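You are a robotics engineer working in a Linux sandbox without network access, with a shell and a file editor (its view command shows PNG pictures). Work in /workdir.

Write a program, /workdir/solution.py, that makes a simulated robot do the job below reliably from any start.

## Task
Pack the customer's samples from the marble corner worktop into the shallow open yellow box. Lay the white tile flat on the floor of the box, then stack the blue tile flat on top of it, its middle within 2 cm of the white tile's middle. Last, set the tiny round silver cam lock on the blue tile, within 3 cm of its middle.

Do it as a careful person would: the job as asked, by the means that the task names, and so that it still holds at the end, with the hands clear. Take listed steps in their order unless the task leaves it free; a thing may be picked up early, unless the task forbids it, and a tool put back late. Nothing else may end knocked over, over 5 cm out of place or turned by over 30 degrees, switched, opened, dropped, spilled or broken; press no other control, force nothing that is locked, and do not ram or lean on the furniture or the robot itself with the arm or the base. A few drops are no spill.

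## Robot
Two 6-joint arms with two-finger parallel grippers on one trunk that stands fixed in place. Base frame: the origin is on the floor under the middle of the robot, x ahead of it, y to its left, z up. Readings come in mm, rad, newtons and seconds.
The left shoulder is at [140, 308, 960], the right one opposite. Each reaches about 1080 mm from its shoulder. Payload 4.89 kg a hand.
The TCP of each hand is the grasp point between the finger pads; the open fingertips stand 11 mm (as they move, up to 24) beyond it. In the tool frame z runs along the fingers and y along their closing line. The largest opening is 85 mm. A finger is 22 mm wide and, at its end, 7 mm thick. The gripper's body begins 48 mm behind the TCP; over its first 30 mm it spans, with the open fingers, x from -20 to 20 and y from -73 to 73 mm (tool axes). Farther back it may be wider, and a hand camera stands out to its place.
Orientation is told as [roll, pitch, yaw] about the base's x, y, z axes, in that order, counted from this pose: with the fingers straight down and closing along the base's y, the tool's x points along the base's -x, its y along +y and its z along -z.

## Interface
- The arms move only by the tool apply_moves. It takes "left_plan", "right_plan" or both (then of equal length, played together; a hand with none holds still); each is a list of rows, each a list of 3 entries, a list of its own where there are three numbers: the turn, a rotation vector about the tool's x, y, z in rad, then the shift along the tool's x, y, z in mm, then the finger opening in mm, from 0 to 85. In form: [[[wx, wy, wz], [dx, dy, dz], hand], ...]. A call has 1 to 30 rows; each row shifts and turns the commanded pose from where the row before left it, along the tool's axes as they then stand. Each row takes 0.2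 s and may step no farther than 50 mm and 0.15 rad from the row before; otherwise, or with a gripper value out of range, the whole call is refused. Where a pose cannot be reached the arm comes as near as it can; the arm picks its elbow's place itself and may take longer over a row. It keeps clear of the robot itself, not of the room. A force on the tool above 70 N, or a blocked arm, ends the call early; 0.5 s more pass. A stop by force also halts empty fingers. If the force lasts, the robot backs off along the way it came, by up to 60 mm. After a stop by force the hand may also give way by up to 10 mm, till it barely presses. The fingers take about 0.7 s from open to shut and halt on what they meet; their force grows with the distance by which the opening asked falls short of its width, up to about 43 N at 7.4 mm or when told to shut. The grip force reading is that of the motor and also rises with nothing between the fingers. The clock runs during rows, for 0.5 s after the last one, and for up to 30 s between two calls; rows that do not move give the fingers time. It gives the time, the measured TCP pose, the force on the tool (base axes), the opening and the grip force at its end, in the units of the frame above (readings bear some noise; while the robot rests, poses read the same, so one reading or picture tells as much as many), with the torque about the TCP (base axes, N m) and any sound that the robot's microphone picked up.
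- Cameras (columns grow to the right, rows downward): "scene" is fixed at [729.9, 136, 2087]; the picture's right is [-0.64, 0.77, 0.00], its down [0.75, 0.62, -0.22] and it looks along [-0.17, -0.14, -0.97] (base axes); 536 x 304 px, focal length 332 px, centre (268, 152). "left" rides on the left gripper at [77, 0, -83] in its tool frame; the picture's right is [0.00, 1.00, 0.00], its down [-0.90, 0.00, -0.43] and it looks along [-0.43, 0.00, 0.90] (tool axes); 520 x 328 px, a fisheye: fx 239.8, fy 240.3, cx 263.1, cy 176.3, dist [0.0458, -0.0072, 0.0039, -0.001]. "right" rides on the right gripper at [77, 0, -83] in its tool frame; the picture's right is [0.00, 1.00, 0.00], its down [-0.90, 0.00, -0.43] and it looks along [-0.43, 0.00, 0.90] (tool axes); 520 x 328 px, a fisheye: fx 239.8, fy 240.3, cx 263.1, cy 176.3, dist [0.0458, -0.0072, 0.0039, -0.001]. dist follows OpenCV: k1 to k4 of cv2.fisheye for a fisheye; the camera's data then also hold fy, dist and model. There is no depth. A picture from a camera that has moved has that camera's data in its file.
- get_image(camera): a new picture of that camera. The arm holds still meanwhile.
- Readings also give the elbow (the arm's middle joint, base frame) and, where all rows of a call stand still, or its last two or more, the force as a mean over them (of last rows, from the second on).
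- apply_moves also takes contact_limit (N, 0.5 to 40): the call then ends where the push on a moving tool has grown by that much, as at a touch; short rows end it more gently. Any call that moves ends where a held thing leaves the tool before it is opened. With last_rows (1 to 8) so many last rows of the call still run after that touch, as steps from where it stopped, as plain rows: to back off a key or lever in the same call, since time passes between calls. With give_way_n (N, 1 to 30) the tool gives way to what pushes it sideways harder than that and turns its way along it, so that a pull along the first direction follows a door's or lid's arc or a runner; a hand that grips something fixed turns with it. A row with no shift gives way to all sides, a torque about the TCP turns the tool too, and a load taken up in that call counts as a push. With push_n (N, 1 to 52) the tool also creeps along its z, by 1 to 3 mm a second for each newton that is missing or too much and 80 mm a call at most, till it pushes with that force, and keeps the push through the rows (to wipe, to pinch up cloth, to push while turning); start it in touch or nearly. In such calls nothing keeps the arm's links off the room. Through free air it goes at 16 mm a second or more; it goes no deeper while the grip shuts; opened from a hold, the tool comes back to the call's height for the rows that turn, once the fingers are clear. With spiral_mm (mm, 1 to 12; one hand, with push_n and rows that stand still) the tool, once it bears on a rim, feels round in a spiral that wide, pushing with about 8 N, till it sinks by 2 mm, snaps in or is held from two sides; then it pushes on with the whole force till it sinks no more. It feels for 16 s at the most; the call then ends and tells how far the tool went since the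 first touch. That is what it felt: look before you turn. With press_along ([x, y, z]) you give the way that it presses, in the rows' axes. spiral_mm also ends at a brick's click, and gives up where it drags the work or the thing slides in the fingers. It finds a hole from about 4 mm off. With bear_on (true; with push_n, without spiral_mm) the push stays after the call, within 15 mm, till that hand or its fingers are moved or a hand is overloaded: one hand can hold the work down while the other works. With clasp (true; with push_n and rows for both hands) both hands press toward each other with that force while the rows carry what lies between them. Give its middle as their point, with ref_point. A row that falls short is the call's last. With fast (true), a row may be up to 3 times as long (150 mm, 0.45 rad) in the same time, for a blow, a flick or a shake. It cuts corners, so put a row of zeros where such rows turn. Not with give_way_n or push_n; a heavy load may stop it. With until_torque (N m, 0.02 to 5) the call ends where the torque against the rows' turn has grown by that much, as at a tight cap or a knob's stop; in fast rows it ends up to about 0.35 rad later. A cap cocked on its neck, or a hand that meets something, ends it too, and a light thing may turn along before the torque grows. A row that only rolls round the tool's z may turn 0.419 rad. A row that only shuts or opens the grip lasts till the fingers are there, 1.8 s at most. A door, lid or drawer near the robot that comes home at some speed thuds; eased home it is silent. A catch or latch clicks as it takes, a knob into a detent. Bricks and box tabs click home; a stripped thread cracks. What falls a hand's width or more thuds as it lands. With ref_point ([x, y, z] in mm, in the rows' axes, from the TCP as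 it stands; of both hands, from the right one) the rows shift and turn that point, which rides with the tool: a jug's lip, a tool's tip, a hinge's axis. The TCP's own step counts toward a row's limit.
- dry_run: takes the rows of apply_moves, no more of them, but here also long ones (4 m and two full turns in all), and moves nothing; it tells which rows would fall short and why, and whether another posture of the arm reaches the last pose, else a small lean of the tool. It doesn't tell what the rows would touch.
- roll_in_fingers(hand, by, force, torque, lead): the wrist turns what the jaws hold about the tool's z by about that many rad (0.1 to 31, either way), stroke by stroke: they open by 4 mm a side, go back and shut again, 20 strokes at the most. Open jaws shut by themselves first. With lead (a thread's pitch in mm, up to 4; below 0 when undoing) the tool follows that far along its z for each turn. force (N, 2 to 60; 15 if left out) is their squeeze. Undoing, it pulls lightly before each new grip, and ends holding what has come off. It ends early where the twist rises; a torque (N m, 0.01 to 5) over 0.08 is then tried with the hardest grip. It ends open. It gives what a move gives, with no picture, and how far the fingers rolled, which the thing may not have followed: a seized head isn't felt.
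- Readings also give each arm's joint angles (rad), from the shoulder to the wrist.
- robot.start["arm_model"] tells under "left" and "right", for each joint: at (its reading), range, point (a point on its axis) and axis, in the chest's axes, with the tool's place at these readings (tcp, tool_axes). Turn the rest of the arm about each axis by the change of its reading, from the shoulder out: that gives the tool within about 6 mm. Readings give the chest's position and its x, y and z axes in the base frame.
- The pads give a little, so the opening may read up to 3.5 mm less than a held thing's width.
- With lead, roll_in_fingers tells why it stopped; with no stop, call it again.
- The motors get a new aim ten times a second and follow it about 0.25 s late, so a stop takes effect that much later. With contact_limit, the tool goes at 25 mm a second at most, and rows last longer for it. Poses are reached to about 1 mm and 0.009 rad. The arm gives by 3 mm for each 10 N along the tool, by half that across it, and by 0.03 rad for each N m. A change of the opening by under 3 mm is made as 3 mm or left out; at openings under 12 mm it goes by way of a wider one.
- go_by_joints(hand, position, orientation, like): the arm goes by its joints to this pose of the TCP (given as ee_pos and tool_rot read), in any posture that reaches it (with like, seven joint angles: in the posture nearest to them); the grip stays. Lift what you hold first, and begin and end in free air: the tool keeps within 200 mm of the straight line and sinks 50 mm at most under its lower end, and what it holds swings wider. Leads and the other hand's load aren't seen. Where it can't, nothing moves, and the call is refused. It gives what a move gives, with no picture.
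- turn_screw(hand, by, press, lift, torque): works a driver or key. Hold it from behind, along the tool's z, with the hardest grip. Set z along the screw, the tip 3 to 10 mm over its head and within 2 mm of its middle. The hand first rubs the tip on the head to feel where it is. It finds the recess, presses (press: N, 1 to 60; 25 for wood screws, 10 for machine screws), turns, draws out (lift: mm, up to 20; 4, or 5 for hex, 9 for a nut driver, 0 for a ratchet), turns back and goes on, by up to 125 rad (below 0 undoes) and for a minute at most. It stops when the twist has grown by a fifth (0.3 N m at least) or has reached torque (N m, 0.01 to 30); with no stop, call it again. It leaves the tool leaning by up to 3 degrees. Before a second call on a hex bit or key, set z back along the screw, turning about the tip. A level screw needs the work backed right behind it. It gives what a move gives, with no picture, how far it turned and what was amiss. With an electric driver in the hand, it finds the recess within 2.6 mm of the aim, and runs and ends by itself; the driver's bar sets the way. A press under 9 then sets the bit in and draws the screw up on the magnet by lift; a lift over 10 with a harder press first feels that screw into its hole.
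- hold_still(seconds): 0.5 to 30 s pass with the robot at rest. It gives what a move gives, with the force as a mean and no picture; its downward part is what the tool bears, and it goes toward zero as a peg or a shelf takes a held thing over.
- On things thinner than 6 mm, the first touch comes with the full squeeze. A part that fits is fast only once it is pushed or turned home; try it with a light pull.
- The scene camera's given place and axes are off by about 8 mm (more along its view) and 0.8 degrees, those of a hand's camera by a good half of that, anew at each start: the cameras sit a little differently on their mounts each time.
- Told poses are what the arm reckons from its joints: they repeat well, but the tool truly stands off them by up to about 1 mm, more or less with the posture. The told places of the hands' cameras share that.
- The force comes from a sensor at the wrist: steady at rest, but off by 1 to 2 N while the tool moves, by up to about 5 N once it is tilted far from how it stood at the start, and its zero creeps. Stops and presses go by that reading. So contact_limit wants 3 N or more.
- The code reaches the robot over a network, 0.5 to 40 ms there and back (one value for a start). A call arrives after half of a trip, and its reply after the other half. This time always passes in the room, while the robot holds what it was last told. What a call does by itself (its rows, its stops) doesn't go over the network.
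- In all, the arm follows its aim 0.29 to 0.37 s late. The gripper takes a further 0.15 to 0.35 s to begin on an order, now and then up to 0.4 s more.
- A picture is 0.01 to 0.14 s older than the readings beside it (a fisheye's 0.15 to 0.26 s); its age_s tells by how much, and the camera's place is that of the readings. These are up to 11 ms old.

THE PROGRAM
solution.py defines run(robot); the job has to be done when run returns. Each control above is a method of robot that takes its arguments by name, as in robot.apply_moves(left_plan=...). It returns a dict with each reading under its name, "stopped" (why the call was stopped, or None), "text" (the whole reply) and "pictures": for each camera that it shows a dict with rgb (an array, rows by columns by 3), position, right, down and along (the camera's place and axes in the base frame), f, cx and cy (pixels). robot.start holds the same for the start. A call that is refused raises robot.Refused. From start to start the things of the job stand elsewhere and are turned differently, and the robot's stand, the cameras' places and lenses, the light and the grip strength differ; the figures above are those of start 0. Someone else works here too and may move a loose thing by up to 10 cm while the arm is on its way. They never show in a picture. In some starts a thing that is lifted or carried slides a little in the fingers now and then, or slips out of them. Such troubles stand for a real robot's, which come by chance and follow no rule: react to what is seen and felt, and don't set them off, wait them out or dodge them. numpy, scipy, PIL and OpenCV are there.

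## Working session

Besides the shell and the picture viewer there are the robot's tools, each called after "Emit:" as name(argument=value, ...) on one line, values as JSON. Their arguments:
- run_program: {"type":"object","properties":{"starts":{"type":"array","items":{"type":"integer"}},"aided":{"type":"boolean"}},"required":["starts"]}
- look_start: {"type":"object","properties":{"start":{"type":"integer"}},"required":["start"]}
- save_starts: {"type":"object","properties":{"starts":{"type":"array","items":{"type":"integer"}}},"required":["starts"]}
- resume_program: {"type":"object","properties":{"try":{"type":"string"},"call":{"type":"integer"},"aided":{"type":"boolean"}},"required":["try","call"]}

Start 0 reads:
time_s: 0.0
left_ee_pos: [417.9, 511.9, 1192.1]
left_tool_rot: [0.0, 0.0, 0.0]
left_force: [0.0, 0.0, 0.0]
left_ft_torque: [0.0, 0.0, 0.0]
left_width: 85.2
left_grasp_force: 0.0
left_joint angles: [-0.621, -0.339, 0.0, 1.721, 1.384, 1.571, -0.623]
left_elbow: [-49.9, 331.7, 1361.0]
right_ee_pos: [340.4, -329.4, 1177.3]
right_tool_rot: [0.0, 0.002, 0.002]
right_force: [0.0, 0.0, 0.0]
right_ft_torque: [0.0, 0.0, 0.0]
right_width: 85.2
right_grasp_force: 0.0
right_joint angles: [-0.161, -0.538, 0.0, 1.866, 1.326, 1.571, -0.162]
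right_elbow: [-154.1, -377.9, 1325.1]
chest position: [-0.1, -0.1, 960.1]
chest axes: [[1.0, 0.0, 0.0], [0.0, 1.0, 0.0], [0.0, 0.0, 1.0]]
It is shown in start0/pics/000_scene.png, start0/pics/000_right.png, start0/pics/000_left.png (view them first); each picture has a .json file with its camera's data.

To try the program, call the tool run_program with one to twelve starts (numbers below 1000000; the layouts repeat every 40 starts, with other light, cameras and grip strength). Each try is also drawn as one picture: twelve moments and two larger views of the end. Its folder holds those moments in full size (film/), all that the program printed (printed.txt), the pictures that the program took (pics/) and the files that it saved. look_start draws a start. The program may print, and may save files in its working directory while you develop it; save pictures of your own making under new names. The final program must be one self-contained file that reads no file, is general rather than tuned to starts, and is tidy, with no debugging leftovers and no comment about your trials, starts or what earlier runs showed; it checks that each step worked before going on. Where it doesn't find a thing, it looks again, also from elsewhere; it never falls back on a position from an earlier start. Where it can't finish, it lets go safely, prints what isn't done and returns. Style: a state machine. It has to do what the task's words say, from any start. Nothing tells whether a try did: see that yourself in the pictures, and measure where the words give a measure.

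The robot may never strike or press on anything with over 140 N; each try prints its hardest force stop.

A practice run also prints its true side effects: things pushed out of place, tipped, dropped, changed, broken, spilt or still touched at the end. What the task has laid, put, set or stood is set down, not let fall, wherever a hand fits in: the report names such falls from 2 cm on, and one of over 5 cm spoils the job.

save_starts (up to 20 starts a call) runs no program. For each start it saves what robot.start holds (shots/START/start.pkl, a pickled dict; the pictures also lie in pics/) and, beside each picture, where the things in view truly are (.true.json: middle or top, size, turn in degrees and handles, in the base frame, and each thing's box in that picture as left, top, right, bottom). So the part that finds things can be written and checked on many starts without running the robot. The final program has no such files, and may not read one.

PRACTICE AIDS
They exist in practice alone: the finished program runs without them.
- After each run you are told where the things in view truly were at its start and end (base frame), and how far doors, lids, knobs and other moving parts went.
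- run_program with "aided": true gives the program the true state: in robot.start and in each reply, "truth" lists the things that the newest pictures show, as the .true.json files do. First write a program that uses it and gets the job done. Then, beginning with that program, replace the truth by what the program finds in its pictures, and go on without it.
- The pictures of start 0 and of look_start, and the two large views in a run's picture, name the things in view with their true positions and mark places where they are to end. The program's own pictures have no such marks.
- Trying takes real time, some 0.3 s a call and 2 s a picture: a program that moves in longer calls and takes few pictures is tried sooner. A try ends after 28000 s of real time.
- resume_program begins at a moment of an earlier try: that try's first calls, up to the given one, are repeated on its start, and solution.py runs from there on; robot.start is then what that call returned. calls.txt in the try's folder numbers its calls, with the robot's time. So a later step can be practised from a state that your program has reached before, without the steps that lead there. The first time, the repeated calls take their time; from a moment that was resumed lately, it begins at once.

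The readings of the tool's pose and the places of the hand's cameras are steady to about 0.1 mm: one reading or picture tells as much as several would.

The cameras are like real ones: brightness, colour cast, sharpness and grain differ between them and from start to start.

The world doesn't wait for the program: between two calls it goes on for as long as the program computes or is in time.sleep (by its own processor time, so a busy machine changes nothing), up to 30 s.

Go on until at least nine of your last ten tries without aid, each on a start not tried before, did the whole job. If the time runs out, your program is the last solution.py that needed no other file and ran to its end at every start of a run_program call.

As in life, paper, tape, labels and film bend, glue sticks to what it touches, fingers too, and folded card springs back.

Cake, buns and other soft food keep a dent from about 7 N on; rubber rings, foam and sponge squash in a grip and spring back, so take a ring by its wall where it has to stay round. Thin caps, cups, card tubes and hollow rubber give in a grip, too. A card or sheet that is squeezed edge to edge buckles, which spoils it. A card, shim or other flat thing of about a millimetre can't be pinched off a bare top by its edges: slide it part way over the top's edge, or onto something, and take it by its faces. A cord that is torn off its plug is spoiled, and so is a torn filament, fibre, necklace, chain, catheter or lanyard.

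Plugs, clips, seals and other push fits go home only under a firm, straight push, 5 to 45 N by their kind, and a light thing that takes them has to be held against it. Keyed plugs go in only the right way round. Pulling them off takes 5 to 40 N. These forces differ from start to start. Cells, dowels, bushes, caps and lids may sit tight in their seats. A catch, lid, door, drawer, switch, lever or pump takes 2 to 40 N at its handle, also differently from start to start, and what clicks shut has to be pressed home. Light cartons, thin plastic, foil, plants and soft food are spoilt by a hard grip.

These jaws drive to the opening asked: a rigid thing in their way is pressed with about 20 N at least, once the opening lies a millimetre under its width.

```bash
cd /workdir; ls -laR . | head -50; for f in start0/pics/*.json; do echo $f; cat $f; echo; done; nproc; python3 -V; pip list 2>/dev/null
```

```text
.:
total 16
drwxr-xr-x  4 agent agent 4096 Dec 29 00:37 .
drwxr-xr-x 22 root  root  4096 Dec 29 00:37 ..
drwxr-xr-x  2 agent agent 4096 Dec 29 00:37 pics
drwxr-xr-x  3 agent agent 4096 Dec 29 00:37 start0

./pics:
total 8
drwxr-xr-x 2 agent agent 4096 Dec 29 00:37 .
drwxr-xr-x 4 agent agent 4096 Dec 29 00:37 ..

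./start0:
total 12
drwxr-xr-x 3 agent agent 4096 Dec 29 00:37 .
drwxr-xr-x 4 agent agent 4096 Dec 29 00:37 ..
drwxr-xr-x 2 agent agent 4096 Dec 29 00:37 pics

./start0/pics:
total 712
drwxr-xr-x 2 agent agent   4096 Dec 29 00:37 .
drwxr-xr-x 3 agent agent   4096 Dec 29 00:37 ..
-rw-r--r-- 1 agent agent    268 Jan  1  1970 000_left.json
-rw-r--r-- 1 agent agent 207018 Jan  1  1970 000_left.png
-rw-r--r-- 1 agent agent    268 Jan  1  1970 000_right.json
-rw-r--r-- 1 agent agent 192354 Jan  1  1970 000_right.png
-rw-r--r-- 1 agent agent    194 Jan  1  1970 000_scene.json
-rw-r--r-- 1 agent agent 305615 Jan  1  1970 000_scene.png
start0/pics/000_left.json
{"position": [341.1, 511.9, 1274.2], "right": [-0.0002, 1.0, 0.0025], "down": [0.903, -0.0008, 0.4296], "along": [0.4296, 0.0023, -0.903], "f": 239.8, "cx": 263.1, "cy": 176.3, "fy": 240.3, "dist": [0.0458, -0.0072, 0.0039, -0.001], "model": "fisheye", "age_s": 0.159}
start0/pics/000_right.json
{"position": [264.4, -329.0, 1261.2], "right": [-0.0025, 1.0, 0.0024], "down": [0.9038, 0.0012, 0.4281], "along": [0.4281, 0.0032, -0.9038], "f": 239.8, "cx": 263.1, "cy": 176.3, "fy": 240.3, "dist": [0.0458, -0.0072, 0.0039, -0.001], "model": "fisheye", "age_s": 0.2}
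start0/pics/000_scene.json
{"position": [729.9, 136.0, 2087.0], "right": [-0.637, 0.7708, 0.0], "down": [0.7513, 0.6209, -0.2238], "along": [-0.1725, -0.1426, -0.9746], "f": 331.6, "cx": 268.0, "cy": 152.0, "age_s": 0.04}
2
Python 3.13.15
```

View /workdir/start0/pics/000_scene.png

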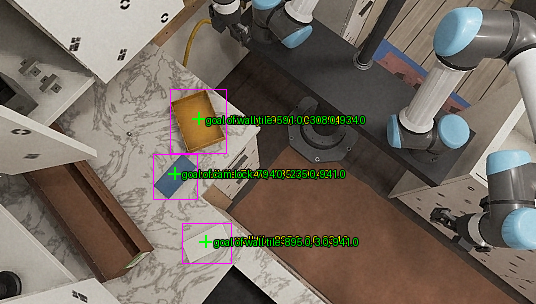

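View /workdir/start0/pics/000_right.png

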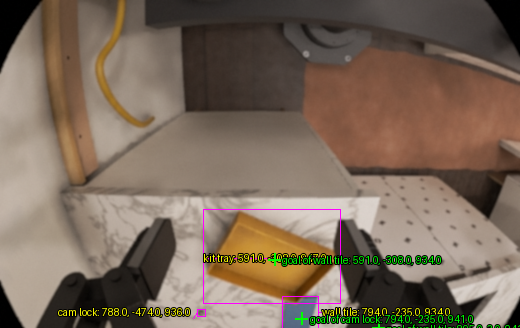

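View /workdir/start0/pics/000_left.png

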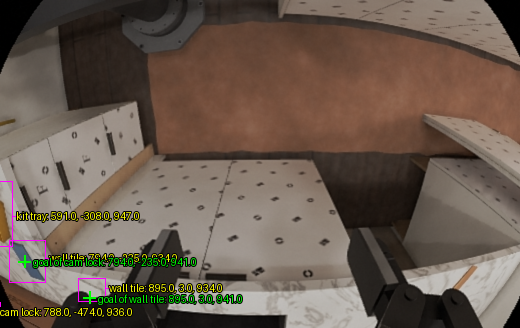

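Emit:
save_starts(starts=[0,1,2,3,4,5,6,7,8,9,10,11,12,13,14,15,16,17,18,19])

```text
shots/0: start.pkl, pics/000_scene.true.json, pics/000_right.true.json, pics/000_left.true.json
shots/1: start.pkl, pics/000_scene.true.json, pics/000_right.true.json, pics/000_left.true.json
shots/2: start.pkl, pics/000_scene.true.json, pics/000_right.true.json, pics/000_left.true.json
shots/3: start.pkl, pics/000_scene.true.json, pics/000_right.true.json, pics/000_left.true.json
shots/4: start.pkl, pics/000_scene.true.json, pics/000_right.true.json, pics/000_left.true.json
shots/5: start.pkl, pics/000_scene.true.json, pics/000_right.true.json, pics/000_left.true.json
shots/6: start.pkl, pics/000_scene.true.json, pics/000_right.true.json, pics/000_left.true.json
shots/7: start.pkl, pics/000_scene.true.json, pics/000_right.true.json, pics/000_left.true.json
shots/8: start.pkl, pics/000_scene.true.json, pics/000_right.true.json, pics/000_left.true.json
shots/9: start.pkl, pics/000_scene.true.json, pics/000_right.true.json, pics/000_left.true.json
shots/10: start.pkl, pics/000_scene.true.json, pics/000_right.true.json, pics/000_left.true.json
shots/11: start.pkl, pics/000_scene.true.json, pics/000_right.true.json, pics/000_left.true.json
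shots/12: start.pkl, pics/000_scene.true.json, pics/000_right.true.json, pics/000_left.true.json
shots/13: start.pkl, pics/000_scene.true.json, pics/000_right.true.json, pics/000_left.true.json
shots/14: start.pkl, pics/000_scene.true.json, pics/000_right.true.json, pics/000_left.true.json
shots/15: start.pkl, pics/000_scene.true.json, pics/000_right.true.json, pics/000_left.true.json
shots/16: start.pkl, pics/000_scene.true.json, pics/000_right.true.json, pics/000_left.true.json
shots/17: start.pkl, pics/000_scene.true.json, pics/000_right.true.json, pics/000_left.true.json
shots/18: start.pkl, pics/000_scene.true.json, pics/000_right.true.json, pics/000_left.true.json
shots/19: start.pkl, pics/000_scene.true.json, pics/000_right.true.json, pics/000_left.true.json
```

```bash
cd /workdir; ls -R shots/0; cat shots/0/pics/000_scene.true.json; echo; cat shots/0/pics/000_right.true.json; python3 -c "
import pickle, numpy as np
d=pickle.load(open('shots/0/start.pkl','rb'))
for k,v in d.items():
    if k=='pictures':
        for c,p in v.items(): print(c,{a:(b.shape if hasattr(b,'shape') else b) for a,b in p.items()})
    else: print(k,':',v)
import cv2,scipy; print(cv2.__version__, scipy.__version__, np.__version__)
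"
```

```text
shots/0:
pics
start.pkl

shots/0/pics:
000_left.json
000_left.png
000_left.true.json
000_right.json
000_right.png
000_right.true.json
000_scene.json
000_scene.png
000_scene.true.json
{"time_s": 0.0, "things": [{"name": "wall tile", "centre": [895.0, 3.0, 934.0], "size": [75.0, 150.0, 8.0], "yaw": 66.0, "tilt": 0, "foot_top_z": [930.0, 938.0], "box": [182, 223, 231, 263]}, {"name": "kit tray", "top": [591.0, -308.0, 934.0], "size": [184.0, 124.0], "yaw": 62.0}, {"name": "wall tile", "centre": [794.0, -235.0, 934.0], "size": [75.0, 150.0, 8.0], "yaw": -90.0, "tilt": 0, "foot_top_z": [930.0, 938.0], "box": [153, 154, 197, 199]}, {"name": "cam lock", "centre": [788.0, -474.0, 936.0], "size": [14.0, 14.0, 12.0], "yaw": 30.0, "tilt": 0, "foot_top_z": [930.0, 942.0]}, {"name": "kit tray", "centre": [591.0, -308.0, 947.0], "size": [200.0, 140.0, 35.0], "yaw": 62.0, "tilt": 0, "foot_top_z": [930.0, 965.0], "box": [170, 89, 226, 153]}]}
{"time_s": 0.0, "things": [{"name": "wall tile", "centre": [895.0, 3.0, 934.0], "size": [75.0, 150.0, 8.0], "yaw": 66.0, "tilt": 0, "foot_top_z": [930.0, 938.0]}, {"name": "kit tray", "top": [591.0, -308.0, 934.0], "size": [184.0, 124.0], "yaw": 62.0}, {"name": "wall tile", "centre": [794.0, -235.0, 934.0], "size": [75.0, 150.0, 8.0], "yaw": -90.0, "tilt": 0, "foot_top_z": [930.0, 938.0], "box": [282, 296, 318, 331]}, {"name": "cam lock", "centre": [788.0, -474.0, 936.0], "size": [14.0, 14.0, 12.0], "yaw": 30.0, "tilt": 0, "foot_top_z": [930.0, 942.0], "box": [197, 309, 205, 316]}, {"name": "kit tray", "centre": [591.0, -308.0, 947.0], "size": [200.0, 140.0, 35.0], "yaw": 62.0, "tilt": 0, "foot_top_z": [930.0, 965.0], "box": [203, 209, 340, 303]}]}stopped : None
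text : time_s: 0.0
left_ee_pos: [417.9, 511.9, 1192.1]
left_tool_rot: [0.0, 0.0, 0.0]
left_force: [0.0, 0.0, 0.0]
left_ft_torque: [0.0, 0.0, 0.0]
left_width: 85.2
left_grasp_force: 0.0
left_joint angles: [-0.621, -0.339, 0.0, 1.721, 1.384, 1.571, -0.623]
left_elbow: [-49.9, 331.7, 1361.0]
right_ee_pos: [340.4, -329.4, 1177.3]
right_tool_rot: [0.0, 0.002, 0.002]
right_force: [0.0, 0.0, 0.0]
right_ft_torque: [0.0, 0.0, 0.0]
right_width: 85.2
right_grasp_force: 0.0
right_joint angles: [-0.161, -0.538, 0.0, 1.866, 1.326, 1.571, -0.162]
right_elbow: [-154.1, -377.9, 1325.1]
chest position: [-0.1, -0.1, 960.1]
chest axes: [[1.0, 0.0, 0.0], [0.0, 1.0, 0.0], [0.0, 0.0, 1.0]]
time_s : 0.0
left_ee_pos : [417.9, 511.9, 1192.1]
left_tool_rot : [0.0, 0.0, 0.0]
left_force : [0.0, 0.0, 0.0]
left_ft_torque : [0.0, 0.0, 0.0]
left_width : 85.2
left_grasp_force : 0.0
left_joint angles : [-0.621, -0.339, 0.0, 1.721, 1.384, 1.571, -0.623]
left_elbow : [-49.9, 331.7, 1361.0]
right_ee_pos : [340.4, -329.4, 1177.3]
right_tool_rot : [0.0, 0.002, 0.002]
right_force : [0.0, 0.0, 0.0]
right_ft_torque : [0.0, 0.0, 0.0]
right_width : 85.2
right_grasp_force : 0.0
right_joint angles : [-0.161, -0.538, 0.0, 1.866, 1.326, 1.571, -0.162]
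right_elbow : [-154.1, -377.9, 1325.1]
chest position : [-0.1, -0.1, 960.1]
chest axes : [[1.0, 0.0, 0.0], [0.0, 1.0, 0.0], [0.0, 0.0, 1.0]]
scene {'position': (3,), 'right': (3,), 'down': (3,), 'along': (3,), 'f': 331.6, 'cx': 268.0, 'cy': 152.0, 'age_s': 0.04, 'rgb': (304, 536, 3)}
right {'position': (3,), 'right': (3,), 'down': (3,), 'along': (3,), 'f': 239.8, 'cx': 263.1, 'cy': 176.3, 'fy': 240.3, 'dist': (4,), 'model': 'fisheye', 'age_s': 0.2, 'rgb': (328, 520, 3)}
left {'position': (3,), 'right': (3,), 'down': (3,), 'along': (3,), 'f': 239.8, 'cx': 263.1, 'cy': 176.3, 'fy': 240.3, 'dist': (4,), 'model': 'fisheye', 'age_s': 0.159, 'rgb': (328, 520, 3)}
arm_model : {'left': {'at': [-0.62186, -0.33772, 0.0, 1.72089, 1.38387, 1.57097, -0.62238], 'range': [[-2.96706, 2.96706], [-1.65806, 1.95477], [0.0, 0.0], [0.03491, 2.86234], [-1.15192, 4.76475], [-2.96706, 2.96706], [-3.05433, 3.05433]], 'point': [[60.0, 420.0, 0.0], [140.4, 307.8, 0.0], [140.4, 307.8, 0.0], [-50.4, 332.3, 401.0], [262.6, 556.6, 474.1], [336.6, 453.4, 474.1], [417.9, 511.7, 374.2]], 'axis': [[0.0, 0.0, -1.0], [-0.5825, 0.8128, 0.0], [0.0, 0.0, 0.0], [-0.5825, 0.8128, 0.0], [0.5825, -0.8128, 0.0], [0.8128, 0.5825, 0.0008], [-0.0006, -0.0006, 1.0]], 'slides': [False, False, False, False, False, False, False], 'tcp': [418.0, 511.8, 232.2], 'tool_axes': [[-1.0, 0.0005, -0.0006], [0.0005, 1.0, 0.0006], [0.0006, 0.0006, -1.0]]}, 'right': {'at': [-0.16022, -0.53791, 0.0, 1.86541, 1.3261, 1.57027, -0.16197], 'range': [[-2.96706, 2.96706], [-1.65806, 1.95477], [0.0, 0.0], [0.03491, 2.86234], [-1.15192, 4.76475], [-2.96706, 2.96706], [-3.05433, 3.05433]], 'point': [[60.0, -420.0, 0.0], [82.0, -283.8, 0.0], [82.0, -283.8, 0.0], [-153.8, -378.4, 365.0], [221.8, -439.1, 459.4], [242.0, -313.7, 459.4], [340.6, -329.6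, 359.3]], 'axis': [[0.0, 0.0, 1.0], [0.1595, 0.9872, 0.0], [0.0, 0.0, 0.0], [0.1595, 0.9872, 0.0], [-0.1595, -0.9872, 0.0], [-0.9872, 0.1595, 0.0015], [-0.0014, 0.0008, -1.0]], 'slides': [False, False, False, False, False, False, False], 'tcp': [340.4, -329.4, 217.2], 'tool_axes': [[-1.0, -0.0018, 0.0014], [-0.0018, 1.0, 0.0008], [-0.0014, 0.0008, -1.0]]}}
4.12.0 1.16.1 2.3.5
```

```bash
cd /workdir; mkdir -p dev; cat > dev/summ.py <<'E'
import pickle, json, numpy as np, glob, sys
for s in sorted(int(p.split('/')[1]) for p in glob.glob('shots/*')):
    d=pickle.load(open(f'shots/{s}/start.pkl','rb'))
    t=json.load(open(f'shots/{s}/pics/000_scene.true.json'))['things']
    print(s,'L',d['left_ee_pos'],'R',d['right_ee_pos'],'chest',d['chest position'], 'cam',d['pictures']['scene']['position'], d['pictures']['scene']['f'], d['pictures']['scene']['rgb'].shape, d['pictures']['right']['f'], d['pictures']['right']['rgb'].shape)
    for x in t:
        print('    ',x['name'],x.get('centre',x.get('top')),x['size'],x['yaw'],x.get('foot_top_z'))
E
python3 dev/summ.py
python3 -c "
import cv2,numpy as np
for k in range(0,20,10):
    ims=[cv2.imread(f'shots/{s}/pics/000_scene.png') for s in range(k,k+10)]
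    ims+= [np.zeros_like(ims[0])]*2
    ims=[cv2.resize(i,(536,304)) for i in ims]
    cv2.imwrite(f'dev/m{k}.png',np.vstack([np.hstack(ims[i:i+3]) for i in range(0,12,3)]))
"
```

```text
0 L [417.9, 511.9, 1192.1] R [340.4, -329.4, 1177.3] chest [-0.1, -0.1, 960.1] cam [ 729.9  136.  2087. ] 331.6 (304, 536, 3) 239.8 (328, 520, 3)
     wall tile [895.0, 3.0, 934.0] [75.0, 150.0, 8.0] 66.0 [930.0, 938.0]
     kit tray [591.0, -308.0, 934.0] [184.0, 124.0] 62.0 None
     wall tile [794.0, -235.0, 934.0] [75.0, 150.0, 8.0] -90.0 [930.0, 938.0]
     cam lock [788.0, -474.0, 936.0] [14.0, 14.0, 12.0] 30.0 [930.0, 942.0]
     kit tray [591.0, -308.0, 947.0] [200.0, 140.0, 35.0] 62.0 [930.0, 965.0]
1 L [436.6, 512.4, 1178.5] R [390.6, -268.7, 1180.5] chest [-0.1, 0.0, 960.0] cam [ 265.1  165.6 2036.3] 417.6 (304, 536, 3) 239.8 (328, 520, 3)
     wall tile [820.0, 72.0, 934.0] [75.0, 150.0, 8.0] -90.0 [930.0, 938.0]
     kit tray [509.0, -397.0, 934.0] [184.0, 124.0] -141.0 None
     wall tile [659.0, -152.0, 934.0] [75.0, 150.0, 8.0] -90.0 [930.0, 938.0]
     cam lock [668.0, -296.0, 936.0] [14.0, 14.0, 12.0] 169.0 [930.0, 942.0]
     kit tray [509.0, -397.0, 947.0] [200.0, 140.0, 35.0] -141.0 [930.0, 965.0]Traceback (most recent call last):
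  File "/workdir/dev/summ.py", line 7, in <module>
    print('    ',x['name'],x.get('centre',x.get('top')),x['size'],x['yaw'],x.get('foot_top_z'))
                                                        ~^^^^^^^^
KeyError: 'size'
```

View /workdir/dev/m0.png

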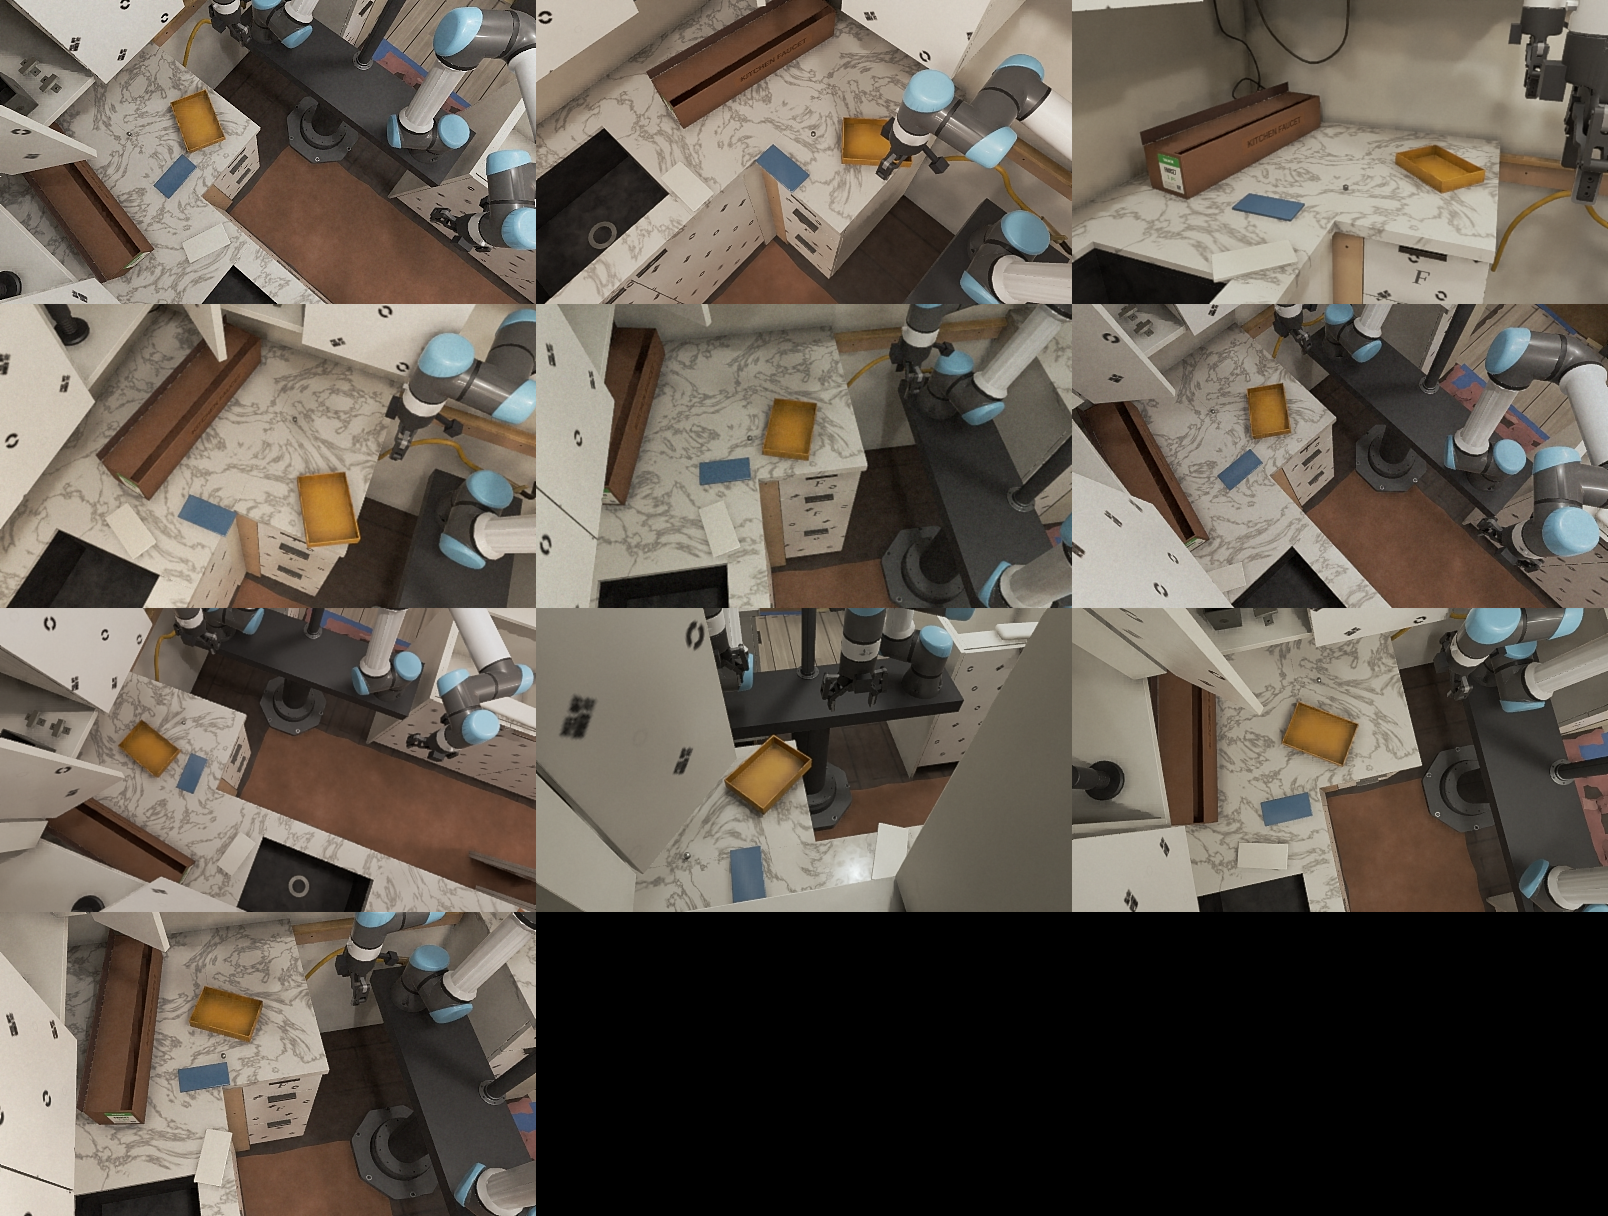

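View /workdir/dev/m10.png

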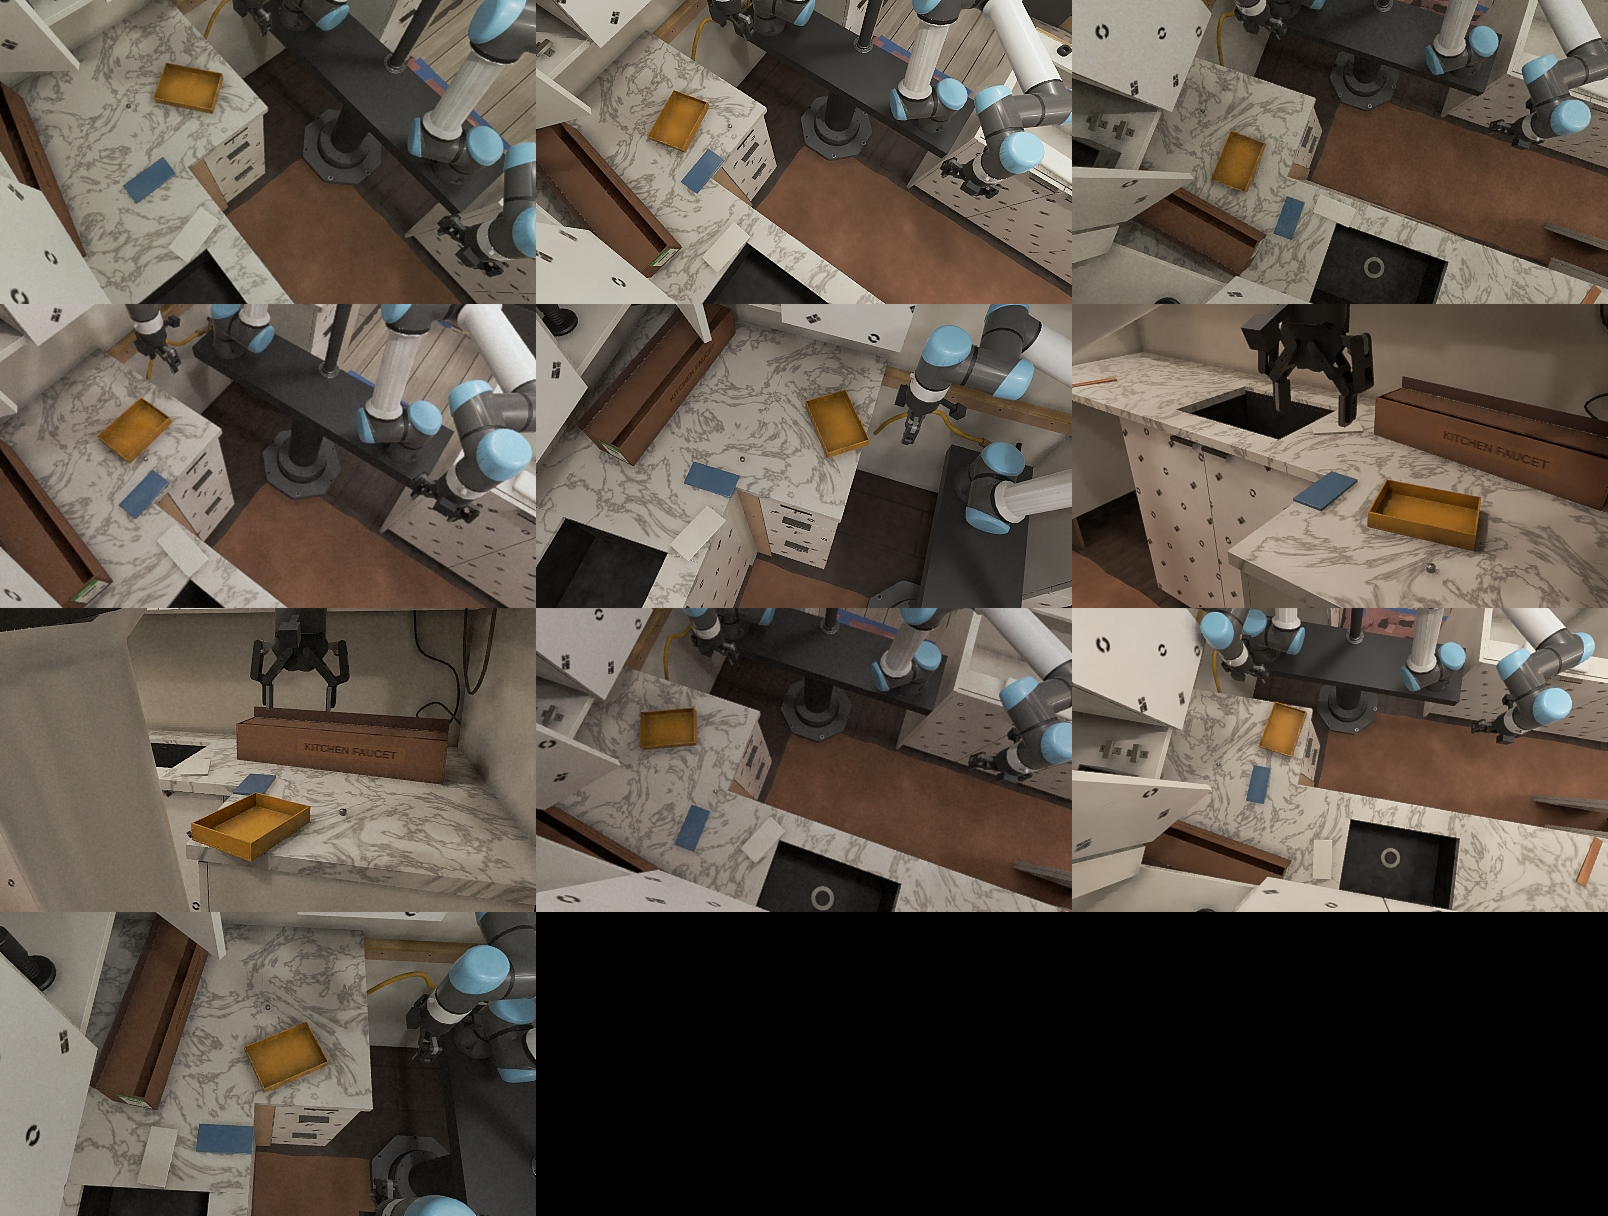

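```bash
cd /workdir; cat > dev/summ.py <<'E'
import pickle, json, numpy as np, glob, sys
for s in sorted(int(p.split('/')[1]) for p in glob.glob('shots/*')):
    d=pickle.load(open(f'shots/{s}/start.pkl','rb'))
    t={}
    for c in ('scene','right','left'):
        for x in json.load(open(f'shots/{s}/pics/000_{c}.true.json'))['things']:
            if 'top' in x and 'size' in x: continue
            t[(x['name'],str(x.get('centre')))]=x
    print(s,'R',np.round(d['right_ee_pos']),'L',np.round(d['left_ee_pos']), 'cam',np.round(d['pictures']['scene']['position']), d['pictures']['scene']['f'])
    print('    ',' | '.join(f"{x['name']} {[int(v) for v in x['centre']]} {int(x['yaw'])}" if 'size' in x else str(x) for x in t.values()), set(tuple(x['size']) for x in t.values() if 'size' in x)-{(75,150,8),(14,14,12),(200,140,35)} or '')
E
python3 dev/summ.py
```

```text
0 R [ 340. -329. 1177.] L [ 418.  512. 1192.] cam [ 730.  136. 2087.] 331.6
     wall tile [895, 3, 934] 66 | wall tile [794, -235, 934] -90 | cam lock [788, -474, 936] 30 | kit tray [591, -308, 947] 62 
1 R [ 391. -269. 1180.] L [ 437.  512. 1178.] cam [ 265.  166. 2036.] 417.6
     wall tile [820, 72, 934] -90 | wall tile [659, -152, 934] -90 | cam lock [668, -296, 936] 169 | kit tray [509, -397, 947] -141 | {'name': 'left base top drawer', 'centre': [548.0, -343.0, 787.0], 'handles': [[548.0, -126.0, 889.0]], 'moves': 'slides', 'axis': [0.0, 1.0, 0.0], 'now': 0.0, 'shut_open': [0.0, 380.0], 'box': [-4, 107, 66, 223]} 
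2 R [ 484. -281. 1214.] L [ 456.  132. 1215.] cam [ 550.  619. 1412.] 417.6
     wall tile [930, 65, 934] 130 | wall tile [1001, -116, 934] -90 | cam lock [865, -260, 936] 135 | kit tray [665, -436, 947] 137 
3 R [ 350. -320. 1238.] L [ 424.  529. 1142.] cam [ 446.  228. 2038.] 417.6
     wall tile [925, 47, 934] 63 | wall tile [750, -74, 934] -90 | cam lock [639, -465, 936] 17 | kit tray [448, -218, 947] 119 
4 R [ 335. -196. 1208.] L [ 527.  620. 1248.] cam [ 702.  479. 1999.] 417.6
     wall tile [858, 22, 934] -165 | wall tile [834, -156, 934] -90 | cam lock [753, -263, 936] 131 | kit tray [622, -274, 947] 74 
5 R [ 359. -311. 1188.] L [ 422.  515. 1241.] cam [ 750.  299. 2081.] 339.4
     wall tile [1025, 45, 934] 62 | wall tile [750, -206, 934] -90 | cam lock [683, -459, 936] -153 | kit tray [529, -309, 947] 57 | {'name': 'left base top drawer', 'centre': [498.0, -343.0, 787.0], 'handles': [[498.0, -126.0, 889.0]], 'moves': 'slides', 'axis': [0.0, 1.0, 0.0], 'now': 0.0, 'shut_open': [0.0, 380.0], 'box': [10, 97, 76, 203]} | hinge plate [695, -448, 1412] -176 {(46.0, 52.0, 12.0)}
6 R [ 368. -301. 1200.] L [ 426.  513. 1149.] cam [ 800.  106. 2116.] 305.1
     wall tile [987, 49, 934] 75 | wall tile [764, -230, 934] -90 | cam lock [586, -345, 936] 157 
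7 R [ 369. -299. 1191.] L [ 474.   -2. 1177.] cam [1063. -218. 1789.] 379.2
     wall tile [752, 53, 934] 67 | wall tile [755, -292, 934] -90 | cam lock [677, -431, 936] 37 | kit tray [477, -210, 947] 132 | {'name': 'left base top drawer', 'centre': [498.0, -343.0, 787.0], 'handles': [[498.0, -126.0, 889.0]], 'moves': 'slides', 'axis': [0.0, 1.0, 0.0], 'now': 0.0, 'shut_open': [0.0, 380.0], 'box': [179, 50, 213, 189]} 
8 R [ 367. -300. 1232.] L [ 423.  533. 1194.] cam [ 682.  -52. 2111.] 381.1
     wall tile [947, 44, 934] -105 | wall tile [849, -77, 934] -90 | cam lock [667, -456, 936] -10 | kit tray [698, -280, 947] 147 | hinge plate [745, -448, 1412] -176 {(46.0, 52.0, 12.0)}
9 R [ 412. -236. 1186.] L [ 524.  626. 1228.] cam [ 740.  354. 2072.] 412.4
     wall tile [839, 84, 934] -20 | wall tile [839, -159, 934] -90 | cam lock [772, -219, 936] -38 | kit tray [742, -361, 947] -27 
10 R [ 383. -280. 1141.] L [ 428.  526. 1175.] cam [ 802.  306. 2047.] 365.3
     wall tile [894, 66, 934] -75 | wall tile [904, -158, 934] -90 | cam lock [819, -418, 936] 107 | kit tray [624, -338, 947] -52 | {'name': 'left base top drawer', 'centre': [598.0, -343.0, 787.0], 'handles': [[598.0, -126.0, 889.0]], 'moves': 'slides', 'axis': [0.0, 1.0, 0.0], 'now': 0.0, 'shut_open': [0.0, 380.0], 'box': [0, 133, 68, 246]} 
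11 R [ 414. -230. 1242.] L [ 411.  551. 1150.] cam [ 846.  307. 2056.] 329.3
     wall tile [940, 76, 934] -96 | wall tile [786, -154, 934] -90 | cam lock [599, -183, 936] 33 | kit tray [691, -342, 947] -166 
12 R [ 378. -287. 1225.] L [ 429.  530. 1166.] cam [ 745.   90. 2129.] 312.5
     wall tile [851, 97, 934] -4 | wall tile [934, -56, 934] -90 
13 R [ 469. -307. 1145.] L [ 423.  536. 1181.] cam [ 874.  371. 1984.] 353.3
     wall tile [844, 52, 934] 171 | wall tile [785, -161, 934] -90 | cam lock [697, -244, 936] -163 | kit tray [639, -343, 947] 179 | {'name': 'left base top drawer', 'centre': [598.0, -343.0, 787.0], 'handles': [[598.0, -126.0, 889.0]], 'moves': 'slides', 'axis': [0.0, 1.0, 0.0], 'now': 0.0, 'shut_open': [0.0, 380.0], 'box': [3, 134, 69, 244]} 
14 R [ 369. -298. 1231.] L [ 412.  543. 1228.] cam [ 460.  272. 2080.] 417.6
     wall tile [833, 43, 934] 159 | wall tile [862, -118, 934] -90 | cam lock [800, -209, 936] -105 | kit tray [561, -418, 947] 127 
15 R [ 348. -322. 1241.] L [ 430.  501. 1218.] cam [ -57. -607. 1411.] 417.6
     wall tile [949, 27, 934] -138 | wall tile [630, -151, 934] -90 | cam lock [511, -443, 936] -130 | kit tray [650, -376, 947] -78 
16 R [ 457. -324. 1197.] L [ 418.  534. 1235.] cam [-178. -423. 1286.] 417.6
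     wall tile [905, 48, 934] 108 | wall tile [802, -159, 934] -90 | cam lock [668, -390, 936] -14 | kit tray [546, -226, 947] 159 | {'name': 'left base top drawer', 'centre': [598.0, -343.0, 787.0], 'handles': [[598.0, -126.0, 889.0]], 'moves': 'slides', 'axis': [0.0, 1.0, 0.0], 'now': 0.0, 'shut_open': [0.0, 380.0], 'box': [19, 131, 78, 234]} 
17 R [ 399. -257. 1152.] L [ 517.  630. 1227.] cam [ 877.  201. 2136.] 333.5
     wall tile [909, 67, 934] -114 | wall tile [953, -183, 934] -90 | cam lock [807, -158, 936] 171 | kit tray [645, -412, 947] 115 | {'name': 'left base top drawer', 'centre': [598.0, -343.0, 787.0], 'handles': [[598.0, -126.0, 889.0]], 'moves': 'slides', 'axis': [0.0, 1.0, 0.0], 'now': 0.0, 'shut_open': [0.0, 380.0], 'box': [-10, 103, 54, 205]} 
18 R [ 351. -319. 1151.] L [ 422.  510. 1186.] cam [ 714.   55. 2077.] 277.7
     wall tile [964, 36, 934] -82 | wall tile [717, -276, 934] -90 | cam lock [665, -459, 936] -112 | kit tray [475, -219, 947] 172 | {'name': 'left base top drawer', 'centre': [498.0, -343.0, 787.0], 'handles': [[498.0, -126.0, 889.0]], 'moves': 'slides', 'axis': [0.0, 1.0, 0.0], 'now': 0.0, 'shut_open': [0.0, 380.0], 'box': [-5, 95, 67, 211]} 
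19 R [ 412. -236. 1145.] L [ 536.  163. 1183.] cam [ 748.  150. 1936.] 370.5
     wall tile [1034, 38, 934] 175 | wall tile [861, -15, 934] -90 | cam lock [768, -422, 936] 84 | kit tray [708, -257, 947] -153 | {'name': 'left base top drawer', 'centre': [598.0, -343.0, 787.0], 'handles': [[598.0, -126.0, 889.0]], 'moves': 'slides', 'axis': [0.0, 1.0, 0.0], 'now': 0.0, 'shut_open': [0.0, 380.0], 'box': [94, 77, 156, 209]} 
```

```bash
cd /workdir; cat > dev/geo.py <<'E'
import pickle, json, numpy as np, cv2
def load(s): return pickle.load(open(f'/workdir/shots/{s}/start.pkl','rb'))
def project(p,P):
    P=np.asarray(P,float)-p['position']
    x,y,z=P@p['right'],P@p['down'],P@p['along']
    if p.get('model')=='fisheye':
        r=np.hypot(x,y)+1e-9; t=np.arctan2(r,z); k=p['dist']; t2=t*t
        d=t*(1+t2*(k[0]+t2*(k[1]+t2*(k[2]+t2*k[3]))))/r
        return np.stack([p['cx']+p['f']*x*d,p['cy']+p['fy']*y*d],-1)
    z=np.maximum(z,1e-3)
    return np.stack([p['cx']+p['f']*x/z,p['cy']+p['f']*y/z],-1)
def ortho(p,z,x0,x1,y0,y1,res):
    xs=np.arange(x1,x0,-res); ys=np.arange(y1,y0,-res)
    X,Y=np.meshgrid(xs,ys,indexing='ij')
    uv=project(p,np.stack([X,Y,np.full_like(X,z)],-1).astype(float)).astype(np.float32)
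    return cv2.remap(p['rgb'],uv[...,0],uv[...,1],cv2.INTER_CUBIC)
E
python3 -c "
import sys; sys.path.insert(0,'dev')
from geo import *
ims=[]
for s in [1,3,4,9,10,13,14,19]:
    p=load(s)['pictures']['scene']
    o=ortho(p,930.,300,1500,-800,400,3.)[...,::-1].copy()
    for x in range(300,1500,100):
        cv2.line(o,(0,int((1500-x)/3)),(400,int((1500-x)/3)),(0,255,0),1) if x%200==0 else None
        cv2.putText(o,str(x),(0,int((1500-x)/3)),0,0.35,(0,0,255))
    for y in range(-800,400,200):
        cv2.line(o,(int((400-y)/3),0),(int((400-y)/3),400),(0,255,0),1); cv2.putText(o,str(y),(int((400-y)/3),395),0,0.35,(0,0,255))
    cv2.putText(o,str(s),(360,20),0,0.7,(0,0,255),2)
    ims.append(o)
cv2.imwrite('dev/o.png',np.vstack([np.hstack(ims[:4]),np.hstack(ims[4:])]))
"
```

```text
(no output)
```

View /workdir/dev/o.png

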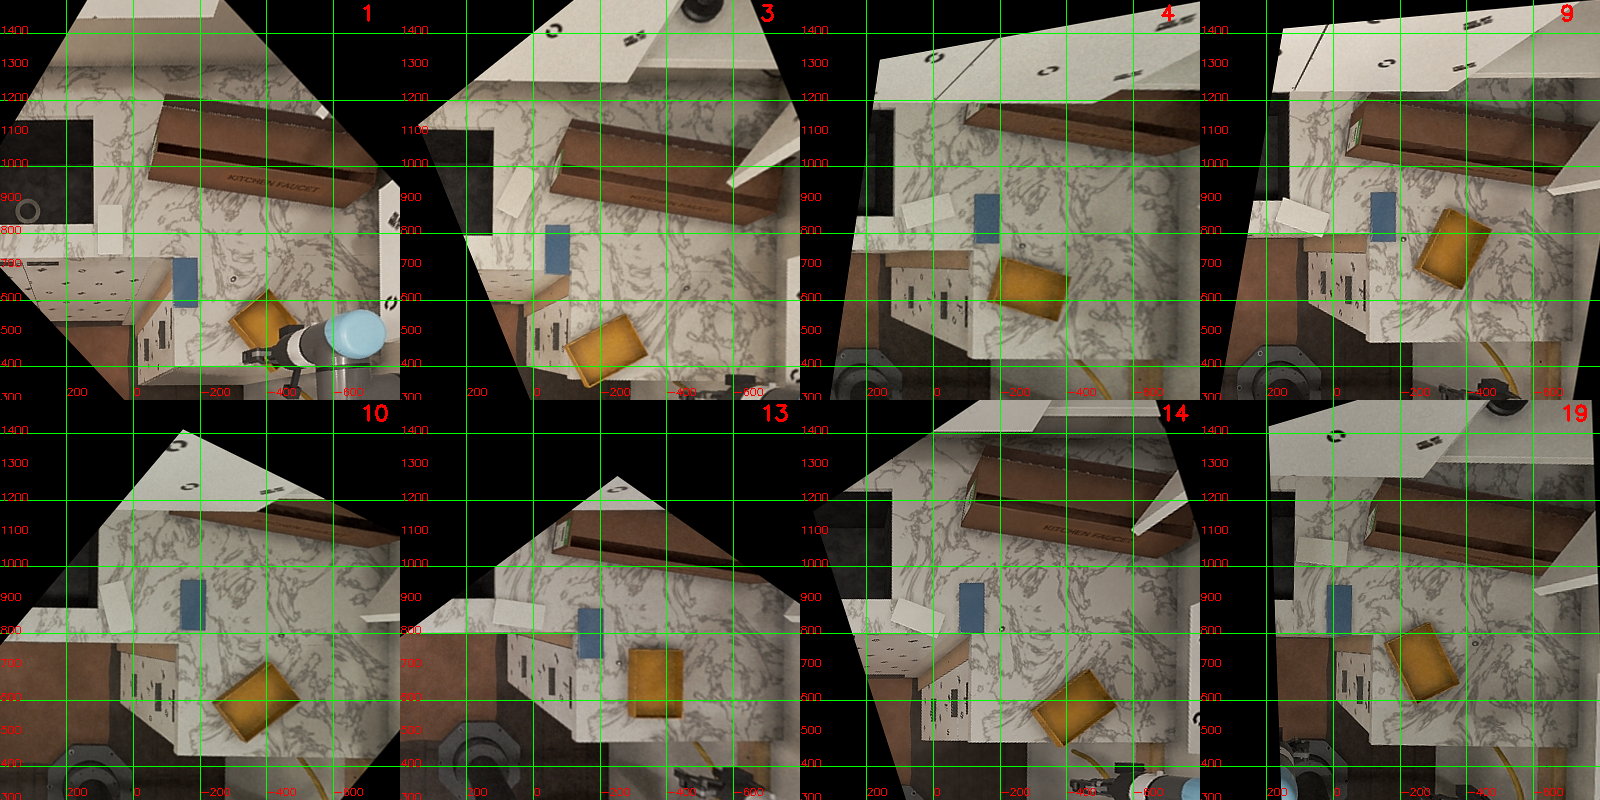

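```bash
cd /workdir; python3 -c "
import sys; sys.path.insert(0,'dev')
from geo import *
ims=[]
for s in [10,13,17,19]:
    im=load(s)['pictures']['scene']['rgb'][...,::-1]
    im=cv2.resize(im,None,fx=1.75,fy=1.75,interpolation=cv2.INTER_CUBIC)
    for u in range(0,536,50):
        for v in range(0,304,50):
            cv2.circle(im,(int(u*1.75),int(v*1.75)),2,(0,0,255),-1)
    ims.append(im)
cv2.imwrite('dev/o.png',np.vstack([np.hstack(ims[:2]),np.hstack(ims[2:])]))
"
```

```text
(no output)
```

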